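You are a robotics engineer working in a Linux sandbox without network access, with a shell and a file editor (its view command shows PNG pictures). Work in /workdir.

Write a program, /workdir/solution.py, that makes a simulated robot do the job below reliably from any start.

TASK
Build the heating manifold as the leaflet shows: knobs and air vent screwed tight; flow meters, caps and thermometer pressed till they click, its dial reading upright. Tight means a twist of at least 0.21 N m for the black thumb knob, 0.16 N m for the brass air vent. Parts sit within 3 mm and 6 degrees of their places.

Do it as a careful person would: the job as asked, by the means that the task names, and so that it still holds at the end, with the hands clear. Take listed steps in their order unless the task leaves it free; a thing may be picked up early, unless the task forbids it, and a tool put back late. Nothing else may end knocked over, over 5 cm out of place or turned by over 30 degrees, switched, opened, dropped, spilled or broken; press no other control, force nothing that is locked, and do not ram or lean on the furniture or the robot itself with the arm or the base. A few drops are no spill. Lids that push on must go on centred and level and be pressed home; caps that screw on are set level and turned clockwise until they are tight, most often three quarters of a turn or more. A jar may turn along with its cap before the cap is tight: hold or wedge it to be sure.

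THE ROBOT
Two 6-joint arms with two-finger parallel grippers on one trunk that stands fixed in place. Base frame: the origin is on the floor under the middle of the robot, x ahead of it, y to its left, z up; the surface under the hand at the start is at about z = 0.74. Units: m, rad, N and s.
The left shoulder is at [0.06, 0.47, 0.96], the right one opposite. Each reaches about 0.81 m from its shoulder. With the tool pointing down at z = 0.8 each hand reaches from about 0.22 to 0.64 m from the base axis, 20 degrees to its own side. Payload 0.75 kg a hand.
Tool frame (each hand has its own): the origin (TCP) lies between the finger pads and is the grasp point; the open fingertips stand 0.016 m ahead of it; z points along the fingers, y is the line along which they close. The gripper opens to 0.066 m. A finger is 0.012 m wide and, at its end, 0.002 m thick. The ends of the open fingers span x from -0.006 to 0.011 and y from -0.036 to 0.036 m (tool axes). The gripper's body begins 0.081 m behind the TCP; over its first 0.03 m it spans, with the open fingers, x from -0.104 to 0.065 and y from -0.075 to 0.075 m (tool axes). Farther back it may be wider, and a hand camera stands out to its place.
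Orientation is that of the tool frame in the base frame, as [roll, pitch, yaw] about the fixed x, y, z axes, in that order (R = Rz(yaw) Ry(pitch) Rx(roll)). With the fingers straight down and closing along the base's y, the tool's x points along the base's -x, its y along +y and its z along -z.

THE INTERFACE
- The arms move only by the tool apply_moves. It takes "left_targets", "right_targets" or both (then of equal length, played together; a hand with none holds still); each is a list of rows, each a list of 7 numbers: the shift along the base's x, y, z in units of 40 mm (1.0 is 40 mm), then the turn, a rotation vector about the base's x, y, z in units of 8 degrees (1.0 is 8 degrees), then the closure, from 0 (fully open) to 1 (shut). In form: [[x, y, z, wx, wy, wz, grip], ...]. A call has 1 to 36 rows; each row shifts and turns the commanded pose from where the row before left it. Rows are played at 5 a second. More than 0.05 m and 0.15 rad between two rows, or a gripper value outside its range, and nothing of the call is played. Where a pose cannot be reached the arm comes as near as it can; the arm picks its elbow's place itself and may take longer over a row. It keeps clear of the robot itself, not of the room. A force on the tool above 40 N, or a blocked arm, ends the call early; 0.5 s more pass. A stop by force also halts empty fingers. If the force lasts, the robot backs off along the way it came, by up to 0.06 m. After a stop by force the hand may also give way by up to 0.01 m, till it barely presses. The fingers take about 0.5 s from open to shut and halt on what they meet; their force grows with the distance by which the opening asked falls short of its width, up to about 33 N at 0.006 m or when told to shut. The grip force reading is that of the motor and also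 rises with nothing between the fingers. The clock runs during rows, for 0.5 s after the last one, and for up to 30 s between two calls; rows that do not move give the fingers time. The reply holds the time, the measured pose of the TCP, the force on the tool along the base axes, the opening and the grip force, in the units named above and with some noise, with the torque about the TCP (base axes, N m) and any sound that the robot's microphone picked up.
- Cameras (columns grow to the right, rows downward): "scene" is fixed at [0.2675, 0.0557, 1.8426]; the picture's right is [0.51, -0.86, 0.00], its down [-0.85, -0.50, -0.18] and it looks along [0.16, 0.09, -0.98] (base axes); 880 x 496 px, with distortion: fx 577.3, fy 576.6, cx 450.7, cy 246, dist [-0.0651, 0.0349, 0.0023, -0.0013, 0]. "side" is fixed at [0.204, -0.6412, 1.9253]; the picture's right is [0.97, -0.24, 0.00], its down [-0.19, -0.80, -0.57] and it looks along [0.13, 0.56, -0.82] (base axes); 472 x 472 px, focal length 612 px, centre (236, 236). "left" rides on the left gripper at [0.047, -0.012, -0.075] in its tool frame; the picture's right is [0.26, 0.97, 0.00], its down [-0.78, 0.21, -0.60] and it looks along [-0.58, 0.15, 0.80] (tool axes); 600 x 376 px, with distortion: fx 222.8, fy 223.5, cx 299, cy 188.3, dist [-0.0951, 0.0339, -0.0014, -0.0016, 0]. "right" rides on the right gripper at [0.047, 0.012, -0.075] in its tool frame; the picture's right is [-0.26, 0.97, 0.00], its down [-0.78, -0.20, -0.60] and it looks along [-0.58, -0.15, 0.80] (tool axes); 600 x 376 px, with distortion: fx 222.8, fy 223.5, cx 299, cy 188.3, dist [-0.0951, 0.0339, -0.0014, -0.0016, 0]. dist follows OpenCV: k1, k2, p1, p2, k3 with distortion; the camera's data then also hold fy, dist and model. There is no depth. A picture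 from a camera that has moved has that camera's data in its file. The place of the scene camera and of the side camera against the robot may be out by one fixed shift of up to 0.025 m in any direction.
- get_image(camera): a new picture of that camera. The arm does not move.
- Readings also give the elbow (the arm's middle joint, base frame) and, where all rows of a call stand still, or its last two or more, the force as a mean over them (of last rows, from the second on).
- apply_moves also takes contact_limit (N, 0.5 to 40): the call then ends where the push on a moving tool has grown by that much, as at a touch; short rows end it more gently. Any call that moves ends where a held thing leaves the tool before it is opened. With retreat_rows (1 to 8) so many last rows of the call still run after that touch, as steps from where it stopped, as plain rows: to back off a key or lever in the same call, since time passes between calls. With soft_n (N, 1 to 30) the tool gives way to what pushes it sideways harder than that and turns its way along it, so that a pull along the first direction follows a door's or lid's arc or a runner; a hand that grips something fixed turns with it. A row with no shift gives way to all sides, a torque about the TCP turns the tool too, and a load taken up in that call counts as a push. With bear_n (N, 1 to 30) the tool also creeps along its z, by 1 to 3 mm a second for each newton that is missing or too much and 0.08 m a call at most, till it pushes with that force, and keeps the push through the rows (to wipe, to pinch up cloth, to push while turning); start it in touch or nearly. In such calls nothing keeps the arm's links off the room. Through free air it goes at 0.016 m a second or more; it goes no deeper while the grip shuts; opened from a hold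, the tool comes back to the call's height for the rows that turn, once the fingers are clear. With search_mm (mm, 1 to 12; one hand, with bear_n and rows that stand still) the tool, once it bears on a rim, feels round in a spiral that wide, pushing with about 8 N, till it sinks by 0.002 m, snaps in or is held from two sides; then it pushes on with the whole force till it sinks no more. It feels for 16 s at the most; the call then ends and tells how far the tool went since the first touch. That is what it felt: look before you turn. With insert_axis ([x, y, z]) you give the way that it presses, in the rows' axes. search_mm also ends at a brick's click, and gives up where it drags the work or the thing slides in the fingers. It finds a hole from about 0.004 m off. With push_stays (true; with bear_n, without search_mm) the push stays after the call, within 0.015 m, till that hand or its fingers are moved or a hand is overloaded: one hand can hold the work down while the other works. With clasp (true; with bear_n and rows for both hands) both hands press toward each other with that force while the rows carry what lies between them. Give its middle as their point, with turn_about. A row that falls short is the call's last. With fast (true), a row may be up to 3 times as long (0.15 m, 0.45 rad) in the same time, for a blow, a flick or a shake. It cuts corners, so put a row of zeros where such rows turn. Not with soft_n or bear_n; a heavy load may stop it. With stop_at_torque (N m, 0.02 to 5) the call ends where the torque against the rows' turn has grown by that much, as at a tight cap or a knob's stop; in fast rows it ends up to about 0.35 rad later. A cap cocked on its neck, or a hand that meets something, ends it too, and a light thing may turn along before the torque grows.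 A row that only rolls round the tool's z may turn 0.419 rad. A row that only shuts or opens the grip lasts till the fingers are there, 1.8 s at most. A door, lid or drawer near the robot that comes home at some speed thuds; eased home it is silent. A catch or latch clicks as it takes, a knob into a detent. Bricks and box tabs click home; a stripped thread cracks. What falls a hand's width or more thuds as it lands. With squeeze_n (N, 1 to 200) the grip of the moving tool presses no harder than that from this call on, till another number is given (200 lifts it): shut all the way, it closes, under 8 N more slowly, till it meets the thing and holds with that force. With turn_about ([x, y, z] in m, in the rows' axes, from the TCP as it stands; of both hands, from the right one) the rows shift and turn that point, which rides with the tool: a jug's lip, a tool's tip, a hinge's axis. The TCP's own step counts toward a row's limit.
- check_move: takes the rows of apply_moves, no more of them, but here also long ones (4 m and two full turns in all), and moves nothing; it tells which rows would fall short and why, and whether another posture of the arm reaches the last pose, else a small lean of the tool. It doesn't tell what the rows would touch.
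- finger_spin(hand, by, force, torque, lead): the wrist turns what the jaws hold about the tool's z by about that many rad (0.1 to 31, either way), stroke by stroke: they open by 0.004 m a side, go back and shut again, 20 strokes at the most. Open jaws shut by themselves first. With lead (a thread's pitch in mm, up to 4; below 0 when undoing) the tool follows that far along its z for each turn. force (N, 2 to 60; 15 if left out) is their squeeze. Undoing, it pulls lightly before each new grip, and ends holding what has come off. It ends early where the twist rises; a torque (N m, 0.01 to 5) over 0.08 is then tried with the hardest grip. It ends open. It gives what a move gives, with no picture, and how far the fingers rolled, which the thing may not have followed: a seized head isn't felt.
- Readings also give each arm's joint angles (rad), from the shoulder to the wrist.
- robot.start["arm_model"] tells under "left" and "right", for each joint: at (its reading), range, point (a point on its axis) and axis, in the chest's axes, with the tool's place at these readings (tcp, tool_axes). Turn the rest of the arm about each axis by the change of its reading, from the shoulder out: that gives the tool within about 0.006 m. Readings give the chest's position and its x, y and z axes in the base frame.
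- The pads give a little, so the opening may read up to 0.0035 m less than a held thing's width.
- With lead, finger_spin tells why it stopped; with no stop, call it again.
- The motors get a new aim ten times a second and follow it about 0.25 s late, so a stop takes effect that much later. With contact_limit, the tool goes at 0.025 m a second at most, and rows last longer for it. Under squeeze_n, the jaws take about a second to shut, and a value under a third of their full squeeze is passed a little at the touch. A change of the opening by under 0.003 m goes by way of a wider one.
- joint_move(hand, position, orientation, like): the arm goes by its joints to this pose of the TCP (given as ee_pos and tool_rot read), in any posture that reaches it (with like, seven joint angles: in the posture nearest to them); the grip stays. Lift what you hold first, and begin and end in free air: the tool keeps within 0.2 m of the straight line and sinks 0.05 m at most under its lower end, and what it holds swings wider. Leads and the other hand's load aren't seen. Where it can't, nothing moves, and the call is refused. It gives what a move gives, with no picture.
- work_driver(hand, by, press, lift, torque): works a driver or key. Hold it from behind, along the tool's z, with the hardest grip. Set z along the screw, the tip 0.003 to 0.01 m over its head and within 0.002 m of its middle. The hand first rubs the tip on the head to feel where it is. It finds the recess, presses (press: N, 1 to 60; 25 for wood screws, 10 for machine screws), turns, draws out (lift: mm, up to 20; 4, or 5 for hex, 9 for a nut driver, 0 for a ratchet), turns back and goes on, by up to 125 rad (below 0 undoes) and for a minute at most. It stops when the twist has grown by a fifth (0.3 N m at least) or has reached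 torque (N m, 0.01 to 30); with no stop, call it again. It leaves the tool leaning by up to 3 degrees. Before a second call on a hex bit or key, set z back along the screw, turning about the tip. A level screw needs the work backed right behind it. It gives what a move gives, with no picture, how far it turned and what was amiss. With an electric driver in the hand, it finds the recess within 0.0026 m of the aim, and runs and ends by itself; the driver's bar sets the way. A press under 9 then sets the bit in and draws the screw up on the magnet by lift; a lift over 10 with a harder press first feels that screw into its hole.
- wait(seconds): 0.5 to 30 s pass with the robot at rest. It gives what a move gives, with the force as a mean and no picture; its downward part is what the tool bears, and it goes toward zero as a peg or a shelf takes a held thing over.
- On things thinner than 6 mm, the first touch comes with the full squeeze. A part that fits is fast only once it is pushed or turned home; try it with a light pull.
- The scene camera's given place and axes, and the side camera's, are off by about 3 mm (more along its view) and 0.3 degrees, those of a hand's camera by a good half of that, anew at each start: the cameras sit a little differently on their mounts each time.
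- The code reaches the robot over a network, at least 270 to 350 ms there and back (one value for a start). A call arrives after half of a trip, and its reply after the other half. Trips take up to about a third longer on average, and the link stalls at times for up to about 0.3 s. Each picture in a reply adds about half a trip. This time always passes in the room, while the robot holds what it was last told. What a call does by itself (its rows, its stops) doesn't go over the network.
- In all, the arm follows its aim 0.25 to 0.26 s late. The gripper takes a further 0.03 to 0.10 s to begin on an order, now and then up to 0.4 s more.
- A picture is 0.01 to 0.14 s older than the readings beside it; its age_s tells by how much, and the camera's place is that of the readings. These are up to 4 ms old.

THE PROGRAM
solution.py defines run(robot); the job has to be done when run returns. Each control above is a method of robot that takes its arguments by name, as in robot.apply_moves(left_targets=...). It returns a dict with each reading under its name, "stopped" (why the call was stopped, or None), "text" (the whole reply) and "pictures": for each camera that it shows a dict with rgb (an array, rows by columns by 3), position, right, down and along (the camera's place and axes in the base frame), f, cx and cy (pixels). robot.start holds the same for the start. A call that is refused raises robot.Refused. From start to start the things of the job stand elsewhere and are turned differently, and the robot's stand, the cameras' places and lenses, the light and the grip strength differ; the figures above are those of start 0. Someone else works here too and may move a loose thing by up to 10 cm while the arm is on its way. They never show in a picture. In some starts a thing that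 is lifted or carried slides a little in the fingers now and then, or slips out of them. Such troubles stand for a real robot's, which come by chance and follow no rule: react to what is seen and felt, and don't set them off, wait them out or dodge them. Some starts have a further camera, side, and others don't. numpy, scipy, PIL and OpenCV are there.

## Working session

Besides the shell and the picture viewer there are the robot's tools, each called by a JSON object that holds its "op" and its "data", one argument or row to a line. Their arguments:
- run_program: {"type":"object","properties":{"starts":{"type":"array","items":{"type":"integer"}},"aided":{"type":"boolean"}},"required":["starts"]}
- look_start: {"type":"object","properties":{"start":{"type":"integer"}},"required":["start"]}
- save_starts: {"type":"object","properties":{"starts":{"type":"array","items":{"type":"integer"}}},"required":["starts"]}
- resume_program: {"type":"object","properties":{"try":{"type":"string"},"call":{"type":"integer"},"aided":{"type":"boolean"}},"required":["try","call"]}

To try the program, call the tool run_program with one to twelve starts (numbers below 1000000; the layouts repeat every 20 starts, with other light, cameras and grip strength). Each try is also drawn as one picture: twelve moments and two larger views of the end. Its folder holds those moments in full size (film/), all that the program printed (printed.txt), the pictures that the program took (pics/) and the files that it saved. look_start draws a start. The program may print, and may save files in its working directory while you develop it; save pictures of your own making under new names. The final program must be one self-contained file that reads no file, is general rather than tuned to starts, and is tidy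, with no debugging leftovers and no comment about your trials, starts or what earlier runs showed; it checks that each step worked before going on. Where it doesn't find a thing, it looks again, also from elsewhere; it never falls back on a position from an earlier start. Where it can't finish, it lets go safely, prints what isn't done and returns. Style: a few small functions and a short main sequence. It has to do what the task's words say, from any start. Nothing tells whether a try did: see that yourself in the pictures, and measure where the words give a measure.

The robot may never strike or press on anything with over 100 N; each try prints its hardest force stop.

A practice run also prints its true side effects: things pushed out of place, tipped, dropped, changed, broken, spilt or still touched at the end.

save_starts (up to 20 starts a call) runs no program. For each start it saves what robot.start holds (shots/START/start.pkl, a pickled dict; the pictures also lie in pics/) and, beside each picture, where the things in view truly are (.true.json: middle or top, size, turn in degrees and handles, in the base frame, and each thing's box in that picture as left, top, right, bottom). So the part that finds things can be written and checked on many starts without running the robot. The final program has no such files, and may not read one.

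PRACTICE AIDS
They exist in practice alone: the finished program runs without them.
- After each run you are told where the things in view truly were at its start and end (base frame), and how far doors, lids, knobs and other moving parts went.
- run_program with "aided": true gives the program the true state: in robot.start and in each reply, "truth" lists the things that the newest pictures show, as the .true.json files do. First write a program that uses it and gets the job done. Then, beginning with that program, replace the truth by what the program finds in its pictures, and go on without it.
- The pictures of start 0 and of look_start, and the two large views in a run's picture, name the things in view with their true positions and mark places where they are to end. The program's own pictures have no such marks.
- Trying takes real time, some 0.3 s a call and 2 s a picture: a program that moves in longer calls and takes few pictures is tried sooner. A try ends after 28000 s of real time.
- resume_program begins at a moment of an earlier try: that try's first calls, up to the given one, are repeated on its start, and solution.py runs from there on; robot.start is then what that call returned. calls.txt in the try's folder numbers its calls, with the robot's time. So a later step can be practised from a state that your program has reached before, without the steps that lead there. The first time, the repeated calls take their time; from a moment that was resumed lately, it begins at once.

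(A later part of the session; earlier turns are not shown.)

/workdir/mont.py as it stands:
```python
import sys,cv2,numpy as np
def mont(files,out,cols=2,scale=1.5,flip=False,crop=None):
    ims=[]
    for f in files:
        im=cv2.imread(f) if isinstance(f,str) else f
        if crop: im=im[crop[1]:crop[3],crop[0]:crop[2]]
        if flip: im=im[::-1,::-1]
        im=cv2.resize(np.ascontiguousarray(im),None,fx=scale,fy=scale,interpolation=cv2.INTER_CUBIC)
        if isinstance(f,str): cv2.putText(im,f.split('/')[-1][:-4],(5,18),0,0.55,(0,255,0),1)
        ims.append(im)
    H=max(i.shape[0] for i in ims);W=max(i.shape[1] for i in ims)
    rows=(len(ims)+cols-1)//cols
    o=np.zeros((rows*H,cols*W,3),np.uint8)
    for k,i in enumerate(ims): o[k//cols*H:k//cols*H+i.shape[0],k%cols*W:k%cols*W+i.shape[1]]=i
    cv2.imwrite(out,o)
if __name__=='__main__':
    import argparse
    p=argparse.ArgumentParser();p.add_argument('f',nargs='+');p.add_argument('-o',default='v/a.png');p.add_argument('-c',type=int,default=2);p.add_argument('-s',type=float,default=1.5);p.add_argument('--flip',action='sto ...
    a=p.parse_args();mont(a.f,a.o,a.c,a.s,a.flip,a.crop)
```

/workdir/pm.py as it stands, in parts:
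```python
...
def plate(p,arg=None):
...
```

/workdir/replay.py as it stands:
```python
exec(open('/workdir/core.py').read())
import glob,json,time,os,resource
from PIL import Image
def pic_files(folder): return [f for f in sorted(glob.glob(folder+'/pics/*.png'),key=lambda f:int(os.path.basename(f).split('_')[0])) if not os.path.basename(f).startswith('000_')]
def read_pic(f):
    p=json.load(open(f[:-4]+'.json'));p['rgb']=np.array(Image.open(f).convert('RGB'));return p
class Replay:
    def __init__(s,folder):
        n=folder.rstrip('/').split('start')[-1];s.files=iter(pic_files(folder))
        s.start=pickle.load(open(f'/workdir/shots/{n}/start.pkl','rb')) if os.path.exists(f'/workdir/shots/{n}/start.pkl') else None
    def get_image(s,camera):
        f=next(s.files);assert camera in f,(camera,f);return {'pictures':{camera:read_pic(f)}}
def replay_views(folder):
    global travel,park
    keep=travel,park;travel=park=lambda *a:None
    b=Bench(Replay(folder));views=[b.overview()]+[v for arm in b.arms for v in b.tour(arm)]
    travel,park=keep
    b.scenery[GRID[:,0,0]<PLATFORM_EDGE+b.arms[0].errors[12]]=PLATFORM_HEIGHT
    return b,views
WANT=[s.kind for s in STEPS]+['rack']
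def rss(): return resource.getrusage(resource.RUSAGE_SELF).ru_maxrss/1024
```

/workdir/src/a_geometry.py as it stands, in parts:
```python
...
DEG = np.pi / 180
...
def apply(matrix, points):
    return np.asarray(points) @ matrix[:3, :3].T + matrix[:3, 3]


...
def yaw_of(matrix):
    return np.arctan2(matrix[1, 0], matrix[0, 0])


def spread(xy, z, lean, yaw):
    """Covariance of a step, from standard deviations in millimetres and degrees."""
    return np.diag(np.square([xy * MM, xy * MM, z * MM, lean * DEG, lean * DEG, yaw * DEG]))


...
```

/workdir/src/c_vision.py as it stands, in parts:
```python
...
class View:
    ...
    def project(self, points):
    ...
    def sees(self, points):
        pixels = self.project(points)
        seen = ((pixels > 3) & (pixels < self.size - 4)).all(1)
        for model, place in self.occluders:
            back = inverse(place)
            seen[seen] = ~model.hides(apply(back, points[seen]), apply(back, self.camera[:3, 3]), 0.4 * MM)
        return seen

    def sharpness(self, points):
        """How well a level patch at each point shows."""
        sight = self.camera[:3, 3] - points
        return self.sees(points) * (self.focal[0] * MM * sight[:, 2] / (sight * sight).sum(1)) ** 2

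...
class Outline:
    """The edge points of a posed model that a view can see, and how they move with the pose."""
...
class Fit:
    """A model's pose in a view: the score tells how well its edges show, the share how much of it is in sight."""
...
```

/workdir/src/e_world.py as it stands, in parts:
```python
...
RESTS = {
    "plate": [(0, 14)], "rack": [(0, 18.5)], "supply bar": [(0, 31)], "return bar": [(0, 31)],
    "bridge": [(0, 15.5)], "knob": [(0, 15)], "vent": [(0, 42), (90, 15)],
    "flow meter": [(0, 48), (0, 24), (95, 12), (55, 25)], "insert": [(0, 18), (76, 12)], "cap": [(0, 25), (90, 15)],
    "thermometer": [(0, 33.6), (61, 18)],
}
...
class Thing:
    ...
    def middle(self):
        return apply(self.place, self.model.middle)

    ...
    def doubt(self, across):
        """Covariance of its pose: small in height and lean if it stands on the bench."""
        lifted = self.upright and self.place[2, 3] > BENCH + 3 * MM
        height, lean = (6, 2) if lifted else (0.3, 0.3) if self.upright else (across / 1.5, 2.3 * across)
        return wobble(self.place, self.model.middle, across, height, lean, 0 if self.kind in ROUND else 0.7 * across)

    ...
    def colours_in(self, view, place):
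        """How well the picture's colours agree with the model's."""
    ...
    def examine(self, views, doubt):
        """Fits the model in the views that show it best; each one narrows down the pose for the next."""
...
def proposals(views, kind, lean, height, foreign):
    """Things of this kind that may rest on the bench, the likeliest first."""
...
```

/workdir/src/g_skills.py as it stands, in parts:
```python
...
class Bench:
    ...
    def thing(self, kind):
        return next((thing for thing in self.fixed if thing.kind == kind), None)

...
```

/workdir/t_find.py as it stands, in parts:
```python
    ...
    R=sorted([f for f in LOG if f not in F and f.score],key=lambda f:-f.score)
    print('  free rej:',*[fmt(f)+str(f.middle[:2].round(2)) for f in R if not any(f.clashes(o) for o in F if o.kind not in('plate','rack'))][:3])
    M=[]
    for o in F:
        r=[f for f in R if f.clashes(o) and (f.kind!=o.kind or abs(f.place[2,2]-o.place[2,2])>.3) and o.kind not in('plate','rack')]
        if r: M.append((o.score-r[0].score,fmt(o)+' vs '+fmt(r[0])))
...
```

{"op": "run_program", "data": {
  "starts": [130,131,132,133,134,135,136,137,138,139]
}}

```text
start 130: the program ran to its end; ended at 111 s after 37 calls; force stops 0; side effects: none; picture: runs/023_start130/film.png
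truly, at the start (base frame, m): red-banded supply bar middle [0.335, 0.05, 0.762], turned -90.0 degrees; blue-banded return bar middle [0.269, 0.051, 0.762], turned 92.0 degrees; clamp bridge middle [0.312, -0.232, 0.747], turned 2.0 degrees; clamp bridge middle [0.329, -0.129, 0.747], turned 104.0 degrees; brass valve insert middle [0.389, 0.133, 0.754], turned -128.0 degrees; brass valve insert middle [0.324, 0.455, 0.754], turned 49.0 degrees; brass valve insert middle [0.57, 0.193, 0.754], turned 148.0 degrees; brass valve insert middle [0.61, 0.252, 0.754], turned 126.0 degrees; black thumb knob middle [0.386, -0.186, 0.749], turned 23.0 degrees; black thumb knob middle [0.45, -0.143, 0.749], turned 3.0 degrees; flow meter middle [0.481, 0.426, 0.769], turned 29.0 degrees; blue valve cap middle [0.592, -0.008, 0.757], turned -1.0 degrees; flow meter middle [0.228, 0.407, 0.769], turned 124.0 degrees; blue valve cap middle [0.592, -0.315, 0.757], turned -171.0 degrees; flow meter middle [0.257, 0.4, 0.75], turned 170.0 degrees; blue valve cap middle [0.451, -0.199, 0.757], turned -180.0 degrees
truly, at the end (base frame, m): red-banded supply bar middle [0.335, 0.05, 0.762], turned -90.0 degrees; blue-banded return bar middle [0.269, 0.051, 0.762], turned 92.0 degrees; clamp bridge middle [0.312, -0.232, 0.747], turned 2.0 degrees; clamp bridge middle [0.329, -0.129, 0.747], turned 104.0 degrees; brass valve insert middle [0.389, 0.133, 0.754], turned -128.0 degrees; brass valve insert middle [0.324, 0.455, 0.754], turned 49.0 degrees; brass valve insert middle [0.57, 0.193, 0.754], turned 148.0 degrees; brass valve insert middle [0.61, 0.252, 0.754], turned 126.0 degrees; black thumb knob middle [0.386, -0.186, 0.749], turned 23.0 degrees; black thumb knob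 middle [0.45, -0.143, 0.749], turned 3.0 degrees; flow meter middle [0.481, 0.426, 0.769], turned 29.0 degrees; blue valve cap middle [0.592, -0.008, 0.757], turned -1.0 degrees; flow meter middle [0.228, 0.407, 0.769], turned 124.0 degrees; blue valve cap middle [0.592, -0.315, 0.757], turned -171.0 degrees; flow meter middle [0.257, 0.4, 0.75], turned 170.0 degrees; blue valve cap middle [0.451, -0.199, 0.757], turned -180.0 degrees
20 loose
calls 37 clock 111 real 104 cpu 21 rss 221

start 131: the program ran to its end; ended at 109 s after 37 calls; force stops 0; side effects: none; picture: runs/023_start131/film.png
truly, at the start (base frame, m): red-banded supply bar middle [0.327, 0.054, 0.762], turned -88.0 degrees; blue-banded return bar middle [0.242, 0.008, 0.762], turned -87.0 degrees; clamp bridge middle [0.276, -0.286, 0.747], turned -4.0 degrees; clamp bridge middle [0.424, -0.185, 0.747], turned 95.0 degrees; brass valve insert middle [0.609, 0.243, 0.754], turned -178.0 degrees; brass valve insert middle [0.318, 0.426, 0.754], turned -57.0 degrees; brass valve insert middle [0.258, 0.187, 0.754], turned -58.0 degrees; brass valve insert middle [0.607, 0.116, 0.754], turned 60.0 degrees; black thumb knob middle [0.586, -0.118, 0.749], turned 112.0 degrees; black thumb knob middle [0.529, -0.164, 0.749], turned 84.0 degrees; flow meter middle [0.372, 0.087, 0.761], turned -18.0 degrees; blue valve cap middle [0.496, -0.235, 0.757], turned 173.0 degrees; flow meter middle [0.497, 0.451, 0.769], turned 35.0 degrees; blue valve cap middle [0.606, -0.344, 0.757], turned 152.0 degrees; flow meter middle [0.5, 0.406, 0.769], turned -128.0 degrees; blue valve cap middle [0.441, -0.31, 0.757], turned 124.0 degrees
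truly, at the end (base frame, m): red-banded supply bar middle [0.327, 0.054, 0.762], turned -88.0 degrees; blue-banded return bar middle [0.242, 0.008, 0.762], turned -87.0 degrees; clamp bridge middle [0.276, -0.286, 0.747], turned -4.0 degrees; clamp bridge middle [0.424, -0.185, 0.747], turned 95.0 degrees; brass valve insert middle [0.609, 0.243, 0.754], turned -178.0 degrees; brass valve insert middle [0.318, 0.426, 0.754], turned -57.0 degrees; brass valve insert middle [0.258, 0.187, 0.754], turned -58.0 degrees; brass valve insert middle [0.607, 0.116, 0.754], turned 60.0 degrees; black thumb knob middle [0.586, -0.118, 0.749], turned 112.0 degrees; black thumb knob middle [0.529, -0.164, 0.749], turned 84.0 degrees; flow meter middle [0.372, 0.087, 0.761], turned -18.0 degrees; blue valve cap middle [0.496, -0.235, 0.757], turned 173.0 degrees; flow meter middle [0.497, 0.451, 0.769], turned 35.0 degrees; blue valve cap middle [0.606, -0.344, 0.757], turned 152.0 degrees; flow meter middle [0.5, 0.406, 0.769], turned -128.0 degrees; blue valve cap middle [0.441, -0.31, 0.757], turned 124.0 degrees
20 loose
calls 37 clock 109 real 104 cpu 22 rss 227

start 132: the program ran to its end; ended at 111 s after 37 calls; force stops 0; side effects: none; picture: runs/023_start132/film.png
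truly, at the start (base frame, m): red-banded supply bar middle [0.347, 0.052, 0.762], turned -92.0 degrees; blue-banded return bar middle [0.233, 0.048, 0.762], turned -89.0 degrees; clamp bridge middle [0.552, -0.211, 0.747], turned -24.0 degrees; clamp bridge middle [0.344, -0.261, 0.747], turned 86.0 degrees; brass valve insert middle [0.451, 0.426, 0.754], turned 92.0 degrees; brass valve insert middle [0.406, 0.377, 0.754], turned 180.0 degrees; brass valve insert middle [0.594, 0.111, 0.754], turned -68.0 degrees; brass valve insert middle [0.228, 0.337, 0.754], turned 157.0 degrees; black thumb knob middle [0.311, -0.149, 0.749], turned 30.0 degrees; black thumb knob middle [0.391, -0.187, 0.749], turned -103.0 degrees; flow meter middle [0.614, 0.258, 0.769], turned -68.0 degrees; blue valve cap middle [0.239, -0.223, 0.757], turned -19.0 degrees; flow meter middle [0.336, 0.433, 0.769], turned 118.0 degrees; blue valve cap middle [0.245, -0.142, 0.757], turned 52.0 degrees; flow meter middle [0.223, 0.219, 0.769], turned 48.0 degrees; blue valve cap middle [0.226, -0.277, 0.757], turned 168.0 degrees
truly, at the end (base frame, m): red-banded supply bar middle [0.347, 0.052, 0.762], turned -92.0 degrees; blue-banded return bar middle [0.233, 0.048, 0.762], turned -89.0 degrees; clamp bridge middle [0.552, -0.211, 0.747], turned -24.0 degrees; clamp bridge middle [0.344, -0.261, 0.747], turned 86.0 degrees; brass valve insert middle [0.451, 0.426, 0.754], turned 92.0 degrees; brass valve insert middle [0.406, 0.377, 0.754], turned 180.0 degrees; brass valve insert middle [0.594, 0.111, 0.754], turned -68.0 degrees; brass valve insert middle [0.228, 0.337, 0.754], turned 157.0 degrees; black thumb knob middle [0.311, -0.149, 0.749], turned 30.0 degrees; black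 thumb knob middle [0.391, -0.187, 0.749], turned -103.0 degrees; flow meter middle [0.614, 0.258, 0.769], turned -68.0 degrees; blue valve cap middle [0.239, -0.223, 0.757], turned -19.0 degrees; flow meter middle [0.336, 0.433, 0.769], turned 118.0 degrees; blue valve cap middle [0.245, -0.142, 0.757], turned 52.0 degrees; flow meter middle [0.223, 0.219, 0.769], turned 48.0 degrees; blue valve cap middle [0.226, -0.277, 0.757], turned 168.0 degrees
20 loose
calls 37 clock 111 real 103 cpu 20 rss 226

start 133: the program ran to its end; ended at 110 s after 37 calls; force stops 0; side effects: none; picture: runs/023_start133/film.png
truly, at the start (base frame, m): red-banded supply bar middle [0.385, 0.078, 0.762], turned 102.0 degrees; blue-banded return bar middle [0.287, 0.055, 0.762], turned -88.0 degrees; clamp bridge middle [0.404, -0.159, 0.747], turned -149.0 degrees; clamp bridge middle [0.286, -0.192, 0.747], turned -17.0 degrees; brass valve insert middle [0.259, 0.305, 0.754], turned 137.0 degrees; brass valve insert middle [0.572, 0.395, 0.754], turned -13.0 degrees; brass valve insert middle [0.258, 0.236, 0.754], turned 28.0 degrees; brass valve insert middle [0.484, 0.265, 0.761], turned -90.0 degrees; black thumb knob middle [0.543, -0.209, 0.749], turned -85.0 degrees; black thumb knob middle [0.486, -0.152, 0.749], turned 71.0 degrees; flow meter middle [0.563, 0.213, 0.769], turned 56.0 degrees; blue valve cap middle [0.377, -0.258, 0.757], turned 107.0 degrees; flow meter middle [0.427, 0.414, 0.769], turned 71.0 degrees; blue valve cap middle [0.614, -0.166, 0.757], turned -152.0 degrees; flow meter middle [0.521, 0.448, 0.769], turned 6.0 degrees; blue valve cap middle [0.651, 0.029, 0.757], turned 52.0 degrees
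truly, at the end (base frame, m): red-banded supply bar middle [0.385, 0.078, 0.762], turned 102.0 degrees; blue-banded return bar middle [0.287, 0.055, 0.762], turned -88.0 degrees; clamp bridge middle [0.404, -0.159, 0.747], turned -149.0 degrees; clamp bridge middle [0.286, -0.192, 0.747], turned -17.0 degrees; brass valve insert middle [0.259, 0.305, 0.754], turned 137.0 degrees; brass valve insert middle [0.572, 0.395, 0.754], turned -13.0 degrees; brass valve insert middle [0.258, 0.236, 0.754], turned 28.0 degrees; brass valve insert middle [0.484, 0.265, 0.761], turned -90.0 degrees; black thumb knob middle [0.543, -0.209, 0.749], turned -85.0 degrees; black thumb knob middle [0.486, -0.152, 0.749], turned 71.0 degrees; flow meter middle [0.563, 0.213, 0.769], turned 56.0 degrees; blue valve cap middle [0.377, -0.258, 0.757], turned 107.0 degrees; flow meter middle [0.427, 0.414, 0.769], turned 71.0 degrees; blue valve cap middle [0.614, -0.166, 0.757], turned -152.0 degrees; flow meter middle [0.521, 0.448, 0.769], turned 6.0 degrees; blue valve cap middle [0.651, 0.029, 0.757], turned 52.0 degrees
20 loose
calls 37 clock 110 real 103 cpu 20 rss 226

start 134: the program ran to its end; ended at 112 s after 37 calls; force stops 0; side effects: none; picture: runs/023_start134/film.png
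truly, at the start (base frame, m): red-banded supply bar middle [0.386, 0.1, 0.762], turned -90.0 degrees; blue-banded return bar middle [0.273, 0.099, 0.762], turned -102.0 degrees; clamp bridge middle [0.626, -0.259, 0.747], turned -76.0 degrees; clamp bridge middle [0.32, -0.105, 0.747], turned 63.0 degrees; brass valve insert middle [0.377, 0.526, 0.754], turned -73.0 degrees; brass valve insert middle [0.395, 0.461, 0.754], turned -162.0 degrees; brass valve insert middle [0.633, 0.325, 0.754], turned -36.0 degrees; brass valve insert middle [0.553, 0.502, 0.754], turned 167.0 degrees; black thumb knob middle [0.364, -0.193, 0.749], turned -175.0 degrees; black thumb knob middle [0.289, -0.28, 0.749], turned -88.0 degrees; flow meter middle [0.268, 0.326, 0.769], turned -120.0 degrees; blue valve cap middle [0.43, -0.146, 0.757], turned -161.0 degrees; flow meter middle [0.484, 0.266, 0.769], turned 39.0 degrees; blue valve cap middle [0.643, -0.048, 0.757], turned 77.0 degrees; flow meter middle [0.436, 0.202, 0.769], turned 152.0 degrees; blue valve cap middle [0.721, -0.187, 0.757], turned 53.0 degrees
truly, at the end (base frame, m): red-banded supply bar middle [0.386, 0.1, 0.762], turned -90.0 degrees; blue-banded return bar middle [0.273, 0.099, 0.762], turned -102.0 degrees; clamp bridge middle [0.626, -0.259, 0.747], turned -76.0 degrees; clamp bridge middle [0.32, -0.105, 0.747], turned 63.0 degrees; brass valve insert middle [0.377, 0.526, 0.754], turned -73.0 degrees; brass valve insert middle [0.395, 0.461, 0.754], turned -162.0 degrees; brass valve insert middle [0.633, 0.325, 0.754], turned -36.0 degrees; brass valve insert middle [0.553, 0.502, 0.754], turned 167.0 degrees; black thumb knob middle [0.364, -0.193, 0.749], turned -175.0 degrees; black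 thumb knob middle [0.289, -0.28, 0.749], turned -88.0 degrees; flow meter middle [0.268, 0.326, 0.769], turned -120.0 degrees; blue valve cap middle [0.43, -0.146, 0.757], turned -161.0 degrees; flow meter middle [0.484, 0.266, 0.769], turned 39.0 degrees; blue valve cap middle [0.643, -0.048, 0.757], turned 77.0 degrees; flow meter middle [0.436, 0.202, 0.769], turned 152.0 degrees; blue valve cap middle [0.721, -0.187, 0.757], turned 53.0 degrees
19 loose
calls 37 clock 112 real 84 cpu 20 rss 221

start 135: the program ran to its end; ended at 109 s after 37 calls; force stops 0; side effects: none; picture: runs/023_start135/film.png
truly, at the start (base frame, m): red-banded supply bar middle [0.376, 0.012, 0.762], turned -89.0 degrees; blue-banded return bar middle [0.305, 0.1, 0.762], turned -90.0 degrees; clamp bridge middle [0.288, -0.189, 0.747], turned 13.0 degrees; clamp bridge middle [0.461, -0.122, 0.747], turned -4.0 degrees; brass valve insert middle [0.601, 0.466, 0.754], turned 90.0 degrees; brass valve insert middle [0.283, 0.449, 0.754], turned -93.0 degrees; brass valve insert middle [0.502, 0.492, 0.754], turned -55.0 degrees; brass valve insert middle [0.636, 0.315, 0.754], turned 161.0 degrees; black thumb knob middle [0.554, -0.249, 0.749], turned 63.0 degrees; black thumb knob middle [0.511, -0.156, 0.749], turned 19.0 degrees; flow meter middle [0.551, 0.444, 0.769], turned -27.0 degrees; blue valve cap middle [0.641, 0.062, 0.757], turned -70.0 degrees; flow meter middle [0.721, 0.368, 0.769], turned 42.0 degrees; blue valve cap middle [0.513, -0.095, 0.757], turned -82.0 degrees; flow meter middle [0.35, 0.482, 0.769], turned -143.0 degrees; blue valve cap middle [0.311, -0.078, 0.757], turned -120.0 degrees
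truly, at the end (base frame, m): red-banded supply bar middle [0.376, 0.012, 0.762], turned -89.0 degrees; blue-banded return bar middle [0.305, 0.1, 0.762], turned -90.0 degrees; clamp bridge middle [0.288, -0.189, 0.747], turned 13.0 degrees; clamp bridge middle [0.461, -0.122, 0.747], turned -4.0 degrees; brass valve insert middle [0.601, 0.466, 0.754], turned 90.0 degrees; brass valve insert middle [0.283, 0.449, 0.754], turned -93.0 degrees; brass valve insert middle [0.502, 0.492, 0.754], turned -55.0 degrees; brass valve insert middle [0.636, 0.315, 0.754], turned 161.0 degrees; black thumb knob middle [0.554, -0.249, 0.749], turned 63.0 degrees; black thumb knob middle [0.511, -0.156, 0.749], turned 19.0 degrees; flow meter middle [0.551, 0.444, 0.769], turned -27.0 degrees; blue valve cap middle [0.641, 0.062, 0.757], turned -70.0 degrees; flow meter middle [0.721, 0.368, 0.769], turned 42.0 degrees; blue valve cap middle [0.513, -0.095, 0.757], turned -82.0 degrees; flow meter middle [0.35, 0.482, 0.769], turned -143.0 degrees; blue valve cap middle [0.311, -0.078, 0.757], turned -120.0 degrees
20 loose
calls 37 clock 109 real 110 cpu 23 rss 228

start 136: the program ran to its end; ended at 111 s after 37 calls; force stops 0; side effects: none; picture: runs/023_start136/film.png
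truly, at the start (base frame, m): red-banded supply bar middle [0.337, 0.029, 0.762], turned -91.0 degrees; blue-banded return bar middle [0.246, 0.067, 0.762], turned -87.0 degrees; clamp bridge middle [0.367, -0.292, 0.747], turned -77.0 degrees; clamp bridge middle [0.268, -0.156, 0.747], turned 94.0 degrees; brass valve insert middle [0.333, 0.199, 0.754], turned -171.0 degrees; brass valve insert middle [0.203, 0.248, 0.754], turned 74.0 degrees; brass valve insert middle [0.568, 0.301, 0.749], turned 87.0 degrees; brass valve insert middle [0.393, 0.396, 0.754], turned -29.0 degrees; black thumb knob middle [0.688, -0.205, 0.749], turned 57.0 degrees; black thumb knob middle [0.359, -0.162, 0.749], turned -178.0 degrees; flow meter middle [0.323, 0.461, 0.769], turned 94.0 degrees; blue valve cap middle [0.596, -0.186, 0.757], turned 56.0 degrees; flow meter middle [0.597, 0.362, 0.75], turned -71.0 degrees; blue valve cap middle [0.329, -0.225, 0.757], turned 17.0 degrees; flow meter middle [0.27, 0.469, 0.769], turned -57.0 degrees; blue valve cap middle [0.42, -0.169, 0.757], turned 108.0 degrees
truly, at the end (base frame, m): red-banded supply bar middle [0.337, 0.029, 0.762], turned -91.0 degrees; blue-banded return bar middle [0.246, 0.067, 0.762], turned -87.0 degrees; clamp bridge middle [0.367, -0.292, 0.747], turned -77.0 degrees; clamp bridge middle [0.268, -0.156, 0.747], turned 94.0 degrees; brass valve insert middle [0.333, 0.199, 0.754], turned -171.0 degrees; brass valve insert middle [0.203, 0.248, 0.754], turned 74.0 degrees; brass valve insert middle [0.568, 0.301, 0.749], turned 87.0 degrees; brass valve insert middle [0.393, 0.396, 0.754], turned -29.0 degrees; black thumb knob middle [0.688, -0.205, 0.749], turned 57.0 degrees; black thumb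 knob middle [0.359, -0.162, 0.749], turned -178.0 degrees; flow meter middle [0.323, 0.461, 0.769], turned 94.0 degrees; blue valve cap middle [0.596, -0.186, 0.757], turned 56.0 degrees; flow meter middle [0.597, 0.362, 0.75], turned -71.0 degrees; blue valve cap middle [0.329, -0.225, 0.757], turned 17.0 degrees; flow meter middle [0.27, 0.469, 0.769], turned -57.0 degrees; blue valve cap middle [0.42, -0.169, 0.757], turned 108.0 degrees
20 loose
calls 37 clock 111 real 84 cpu 20 rss 228

start 137: the program ran to its end; ended at 112 s after 37 calls; force stops 0; side effects: none; picture: runs/023_start137/film.png
truly, at the start (base frame, m): red-banded supply bar middle [0.346, 0.09, 0.762], turned 88.0 degrees; blue-banded return bar middle [0.27, 0.02, 0.762], turned -89.0 degrees; clamp bridge middle [0.248, -0.195, 0.747], turned 13.0 degrees; clamp bridge middle [0.346, -0.227, 0.747], turned -36.0 degrees; brass valve insert middle [0.289, 0.208, 0.754], turned -103.0 degrees; brass valve insert middle [0.221, 0.151, 0.754], turned 95.0 degrees; brass valve insert middle [0.335, 0.424, 0.754], turned 96.0 degrees; brass valve insert middle [0.4, 0.41, 0.754], turned -125.0 degrees; black thumb knob middle [0.387, -0.133, 0.749], turned -176.0 degrees; black thumb knob middle [0.589, -0.026, 0.749], turned -174.0 degrees; flow meter middle [0.46, 0.415, 0.769], turned 176.0 degrees; blue valve cap middle [0.589, 0.081, 0.757], turned -96.0 degrees; flow meter middle [0.227, 0.198, 0.769], turned -157.0 degrees; blue valve cap middle [0.493, -0.196, 0.757], turned -65.0 degrees; flow meter middle [0.23, 0.351, 0.769], turned 12.0 degrees; blue valve cap middle [0.525, -0.258, 0.757], turned -60.0 degrees
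truly, at the end (base frame, m): red-banded supply bar middle [0.346, 0.09, 0.762], turned 88.0 degrees; blue-banded return bar middle [0.27, 0.02, 0.762], turned -89.0 degrees; clamp bridge middle [0.248, -0.195, 0.747], turned 13.0 degrees; clamp bridge middle [0.346, -0.227, 0.747], turned -36.0 degrees; brass valve insert middle [0.289, 0.208, 0.754], turned -103.0 degrees; brass valve insert middle [0.221, 0.151, 0.754], turned 95.0 degrees; brass valve insert middle [0.335, 0.424, 0.754], turned 96.0 degrees; brass valve insert middle [0.4, 0.41, 0.754], turned -125.0 degrees; black thumb knob middle [0.387, -0.133, 0.749], turned -176.0 degrees; black thumb knob middle [0.589, -0.026, 0.749], turned -174.0 degrees; flow meter middle [0.46, 0.415, 0.769], turned 176.0 degrees; blue valve cap middle [0.589, 0.081, 0.757], turned -96.0 degrees; flow meter middle [0.227, 0.198, 0.769], turned -157.0 degrees; blue valve cap middle [0.493, -0.196, 0.757], turned -65.0 degrees; flow meter middle [0.23, 0.351, 0.769], turned 12.0 degrees; blue valve cap middle [0.525, -0.258, 0.757], turned -60.0 degrees
20 loose
calls 37 clock 112 real 110 cpu 21 rss 226

start 138: the program ran to its end; ended at 113 s after 37 calls; force stops 0; side effects: none; picture: runs/023_start138/film.png
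truly, at the start (base frame, m): red-banded supply bar middle [0.422, -0.001, 0.762], turned 90.0 degrees; blue-banded return bar middle [0.306, 0.05, 0.762], turned -90.0 degrees; clamp bridge middle [0.275, -0.264, 0.747], turned 18.0 degrees; clamp bridge middle [0.481, -0.198, 0.747], turned 0.0 degrees; brass valve insert middle [0.262, 0.321, 0.754], turned -60.0 degrees; brass valve insert middle [0.616, 0.381, 0.754], turned -137.0 degrees; brass valve insert middle [0.367, 0.063, 0.754], turned 151.0 degrees; brass valve insert middle [0.675, 0.122, 0.754], turned -166.0 degrees; black thumb knob middle [0.535, -0.167, 0.749], turned 159.0 degrees; black thumb knob middle [0.658, -0.129, 0.749], turned 100.0 degrees; flow meter middle [0.255, 0.031, 0.769], turned 118.0 degrees; blue valve cap middle [0.341, -0.299, 0.757], turned 12.0 degrees; flow meter middle [0.42, 0.213, 0.769], turned 26.0 degrees; blue valve cap middle [0.7, -0.277, 0.757], turned -86.0 degrees; flow meter middle [0.466, 0.381, 0.769], turned 175.0 degrees; blue valve cap middle [0.595, -0.236, 0.757], turned 25.0 degrees
truly, at the end (base frame, m): red-banded supply bar middle [0.422, -0.001, 0.762], turned 90.0 degrees; blue-banded return bar middle [0.306, 0.05, 0.762], turned -90.0 degrees; clamp bridge middle [0.275, -0.264, 0.747], turned 18.0 degrees; clamp bridge middle [0.481, -0.198, 0.747], turned 0.0 degrees; brass valve insert middle [0.262, 0.321, 0.754], turned -60.0 degrees; brass valve insert middle [0.616, 0.381, 0.754], turned -137.0 degrees; brass valve insert middle [0.367, 0.063, 0.754], turned 151.0 degrees; brass valve insert middle [0.675, 0.122, 0.754], turned -166.0 degrees; black thumb knob middle [0.535, -0.167, 0.749], turned 159.0 degrees; black thumb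 knob middle [0.658, -0.129, 0.749], turned 100.0 degrees; flow meter middle [0.255, 0.031, 0.769], turned 118.0 degrees; blue valve cap middle [0.341, -0.299, 0.757], turned 12.0 degrees; flow meter middle [0.42, 0.213, 0.769], turned 26.0 degrees; blue valve cap middle [0.7, -0.277, 0.757], turned -86.0 degrees; flow meter middle [0.466, 0.381, 0.769], turned 175.0 degrees; blue valve cap middle [0.595, -0.236, 0.757], turned 25.0 degrees
18 loose
calls 37 clock 112 real 115 cpu 22 rss 226

start 139: the program ran to its end; ended at 110 s after 37 calls; force stops 0; side effects: none; picture: runs/023_start139/film.png
truly, at the start (base frame, m): red-banded supply bar middle [0.378, 0.169, 0.762], turned -93.0 degrees; blue-banded return bar middle [0.306, 0.15, 0.762], turned -90.0 degrees; clamp bridge middle [0.573, -0.048, 0.747], turned 100.0 degrees; clamp bridge middle [0.342, -0.097, 0.747], turned -10.0 degrees; brass valve insert middle [0.249, 0.248, 0.754], turned 101.0 degrees; brass valve insert middle [0.364, 0.554, 0.754], turned 68.0 degrees; brass valve insert middle [0.453, 0.586, 0.754], turned 55.0 degrees; brass valve insert middle [0.452, 0.326, 0.754], turned -81.0 degrees; black thumb knob middle [0.484, -0.158, 0.749], turned -81.0 degrees; black thumb knob middle [0.554, -0.117, 0.749], turned 33.0 degrees; flow meter middle [0.443, 0.513, 0.769], turned -93.0 degrees; blue valve cap middle [0.668, 0.079, 0.757], turned 140.0 degrees; flow meter middle [0.653, 0.402, 0.769], turned -1.0 degrees; blue valve cap middle [0.419, -0.138, 0.757], turned -92.0 degrees; flow meter middle [0.572, 0.526, 0.769], turned -35.0 degrees; blue valve cap middle [0.642, -0.182, 0.757], turned 180.0 degrees
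truly, at the end (base frame, m): red-banded supply bar middle [0.378, 0.169, 0.762], turned -93.0 degrees; blue-banded return bar middle [0.306, 0.15, 0.762], turned -90.0 degrees; clamp bridge middle [0.573, -0.048, 0.747], turned 100.0 degrees; clamp bridge middle [0.342, -0.097, 0.747], turned -10.0 degrees; brass valve insert middle [0.249, 0.248, 0.754], turned 101.0 degrees; brass valve insert middle [0.364, 0.554, 0.754], turned 68.0 degrees; brass valve insert middle [0.453, 0.586, 0.754], turned 55.0 degrees; brass valve insert middle [0.452, 0.326, 0.754], turned -81.0 degrees; black thumb knob middle [0.484, -0.158, 0.749], turned -81.0 degrees; black thumb knob middle [0.554, -0.117, 0.749], turned 33.0 degrees; flow meter middle [0.443, 0.513, 0.769], turned -93.0 degrees; blue valve cap middle [0.668, 0.079, 0.757], turned 140.0 degrees; flow meter middle [0.653, 0.402, 0.769], turned -1.0 degrees; blue valve cap middle [0.419, -0.138, 0.757], turned -92.0 degrees; flow meter middle [0.572, 0.526, 0.769], turned -35.0 degrees; blue valve cap middle [0.642, -0.182, 0.757], turned 180.0 degrees
20 loose
calls 37 clock 110 real 114 cpu 22 rss 221
```

```bash
cd /workdir && sed -i "s/for f in R if not any/for f in R if f.kind!='rack' and not any/; s/r=\[f for f in R if f.clashes(o)/r=[f for f in R if f.kind!='rack' and f.clashes(o)/" t_find.py && tail -1 runs/023_start130/log.txt; (python3 t_find.py runs/023_start13[0-4] > /tmp/o1 2>&1 &  python3 t_find.py runs/023_start13[5-9] > /tmp/o2 2>&1; wait); cat /tmp/o1 /tmp/o2; grep -h "assembly" runs/023_start134/log.txt | cut -c12-80 | head -20
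```

```text
  37   111 {'OPENBLAS_NUM_THREADS': '1', 'OMP_NUM_THREADS': '1'}
130 21 18s maxerr 3.8 of 16 | low flow m 0.57 insert 0.60 flow m 0.61 | false bridge 0.30[ 0.32 -0.37] thermo/lying 0.27[ 0.64 -0.21] | rival return 0.62 vs return 0.48 insert 0.63 vs insert/lying 0.44 | lying flow m/lying 0.63
131 21 19s maxerr 2.6 of 16 | low flow m 0.45 return 0.46 flow m 0.53 | false cap/lying 0.24[0.46 0.19] thermo 0.24[ 0.68 -0.23] | rival return 0.46 vs supply 0.34 insert 0.63 vs insert/lying 0.45 | lying flow m/lying 0.57
132 21 18s maxerr 3.8 of 16 | low flow m 0.47 flow m 0.55 return 0.60 | false thermo/lying 0.28[ 0.66 -0.23] bridge 0.26[0.26 0.62] | rival return 0.60 vs return 0.50 insert 0.61 vs insert/lying 0.40 | lying
133 21 18s maxerr 2.0 of 16 | low flow m 0.55 flow m 0.58 flow m 0.58 | false thermo/lying 0.29[ 0.69 -0.22] bridge 0.25[ 0.22 -0.45] | rival return 0.58 vs supply 0.49 insert 0.63 vs insert/lying 0.42 | lying
134 20 18s maxerr 127.7 of 16 | low flow m 0.40 knob 0.44 flow m 0.45 | false flow m/lying 0.26[0.27 0.33] bridge 0.25[0.6 0.7] | rival return 0.47 vs supply 0.34 flow m 0.46 vs return 0.31 | lying
   MISSED insert [0.553 0.502 0.754] 0 6
   MISSED knob [ 0.289 -0.28   0.749] 0 6
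   MISSED flow meter [0.268 0.326 0.769] 0 128
   lacking Counter({'flow meter': 1})
135 21 19s maxerr 4.8 of 16 | low flow m 0.54 insert 0.60 return 0.62 | false cap/lying 0.29[ 0.5  -0.03] thermo/lying 0.27[ 0.72 -0.12] | rival insert 0.63 vs insert/lying 0.48 return 0.62 vs supply 0.46 | lying
136 21 17s maxerr 1.7 of 16 | low insert/lying 0.56 return 0.59 flow m 0.61 | false thermo/lying 0.26[ 0.6  -0.09] cap 0.22[0.42 0.19] | rival insert/lying 0.56 vs insert 0.41 supply 0.65 vs return 0.46 | lying flow m/lying 0.69 insert/lying 0.56
137 21 17s maxerr 2.3 of 16 | low flow m 0.45 return 0.52 flow m 0.55 | false bridge 0.37[ 0.7  -0.42] bridge 0.33[ 0.69 -0.35] | rival supply 0.57 vs supply 0.49 return 0.52 vs return 0.38 | lying
138 19 18s maxerr 1419.4 of 16 | low flow m 0.35 flow m 0.47 vent 0.50 | false insert 0.41[0.41 0.01] insert/lying 0.38[ 0.43 -0.04] | rival return 0.54 vs supply 0.47 insert 0.57 vs insert/lying 0.45 | lying
   MISSED supply bar [ 0.422 -0.001  0.762] 0 1419
   MISSED flow meter [0.466 0.381 0.769] 0 166
   lacking Counter({'supply bar': 1, 'flow meter': 1})
139 21 21s maxerr 2.2 of 16 | low insert 0.56 insert 0.57 supply 0.59 | false thermo/lying 0.33[0.7  0.23] bridge 0.33[0.15 0.3 ] | rival insert 0.56 vs insert/lying 0.45 supply 0.59 vs return 0.39 | lying
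  fit#12 assembly 0.70/0.77 [2.6 -0.4 6.7|0.5 -3.0 1.1]
  fit#13 assembly 0.65/0.97 [-1.4 1.2 0.8|0.1 -0.0 0.1]
  fit#14 assembly 0.68/0.10 [0.2 1.6 1.3|0.2 -0.1 0.1]
  fit#15 assembly 0.62/1.00 [-2.0 1.9 -2.0|-0.2 0.1 0.2]
  fit#16 assembly 0.56/0.17 [2.4 -0.2 1.3|0.1 -0.1 -0.2]
  fit#17 assembly 0.66/0.34 [1.5 0.1 2.2|0.1 -0.2 0.0]
  fit#18 assembly 0.64/0.43 [0.1 2.1 2.2|0.1 -0.2 0.1]
  fit#19 assembly 0.54/0.67 [-8.9 -22.3 1.1|-2.8 2.0 -2.1]
  fit#20 assembly 0.51/0.85 [1.3 1.6 1.1|-0.2 -0.2 0.3]
  fit#21 assembly 0.53/0.57 [2.3 3.0 0.1|0.3 0.1 0.3]
  fit#22 assembly 0.50/0.31 [-2.9 2.2 -1.3|0.1 0.3 0.0]
  fit#23 assembly 0.00/0.00 [0.0 0.0 0.0|0.0 0.0 0.0]
  fit#24 assembly 0.54/0.03 [-3.3 0.5 -1.4|0.1 0.4 -0.1]
  fit#25 assembly 0.52/0.64 [0.2 -3.9 2.7|-0.4 -0.2 -0.2]
  fit#26 assembly 0.46/0.33 [-0.7 -1.9 0.7|-0.1 -0.0 -0.1]
  fit#27 assembly 0.52/0.45 [1.1 -2.5 2.5|-0.1 -0.3 -0.2]
```

```bash
cd /workdir && cat > t_dbg.py <<'EOF'
import os;os.environ['OPENBLAS_NUM_THREADS']='1'
exec(open('replay.py').read())
from mont import mont
import sys
def crops(views,thing,n=4,half=45,out=230):
    core=apply(thing.place,thing.model.core[::7]);worth=np.array([v.sharpness(core).mean()*v.sees(core).mean()**2 for v in views]);ims=[]
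    for i in np.argsort(-worth)[:n]:
        v=views[i];f=Fit(v,thing.model,thing.place,thing.doubt(3.5)+spread(1.5,1.5,.4,.3));px=v.project(apply(f.place,thing.model.corners));c=px.mean(0);h=max(half,np.ptp(px,axis=0).max()*.6);sc=out/2/h
        M=np.array([[sc,0,out/2-sc*c[0]],[0,sc,out/2-sc*c[1]]]);im=cv2.warpAffine((255*(v.picture['rgb']/255.)**.8).astype(np.uint8),M,(out,out),flags=cv2.INTER_CUBIC)
        o=Outline(v,thing.model,f.place,600)
        for p in (o.pixels*sc+M[:,2]).round().astype(int):
            if 0<=min(p) and max(p)<out: im[p[1],p[0]]=(0,255,0)
        cv2.putText(im,'v%d w%.2f s%.2f c%.2f'%(i,worth[i],f.score,thing.colours_in(v,f.place)),(3,14),0,.45,(0,255,255),1);ims.append(im[...,::-1].copy())
    return ims
if __name__=='__main__':
  ims=[]
  for spec in sys.argv[1:]:
    folder,kind,x,y,*rest=spec.split(',');b,views=replay_views(folder);yaw=float(rest[0]) if rest else 0
    P=[t for t in itertools.islice(proposals(views,kind,*RESTS[kind][0],b.foreign|(b.plate.heights>0)),40)];d=[np.hypot(*(t.middle[:2]-(float(x),float(y)))) for t in P];k=int(np.argmin(d))
    print(spec,'rank',k,'d %.0f'%(d[k]*1000),P[k].place[:3,3],yaw_of(P[k].place)/DEG)
    ims+=crops(views,P[k],5);P[k].examine(views,P[k].doubt(3.5));print(P[k].score)
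  mont(ims,'v/a.png',5,1)
EOF
python3 t_dbg.py "runs/023_start134,flow meter,0.268,0.326" "runs/023_start138,flow meter,0.466,0.381" "runs/023_start138,supply bar,0.415,0" "runs/023_start138,flow meter,0.255,0.031"
```

```text
runs/023_start134,flow meter,0.268,0.326 rank 0 d 8 [0.266 0.334 0.74 ] 0.0
0.20495226068195313
runs/023_start138,flow meter,0.466,0.381 rank 1 d 8 [0.458 0.38  0.74 ] 0.0
0.18395428361301608
runs/023_start138,supply bar,0.415,0 rank 6 d 4 [ 0.405575 -0.003     0.74015 ] 180.0
0.6791682509332566
runs/023_start138,flow meter,0.255,0.031 rank 3 d 9 [0.246 0.032 0.74 ] 0.0
0.5232458413168978
```

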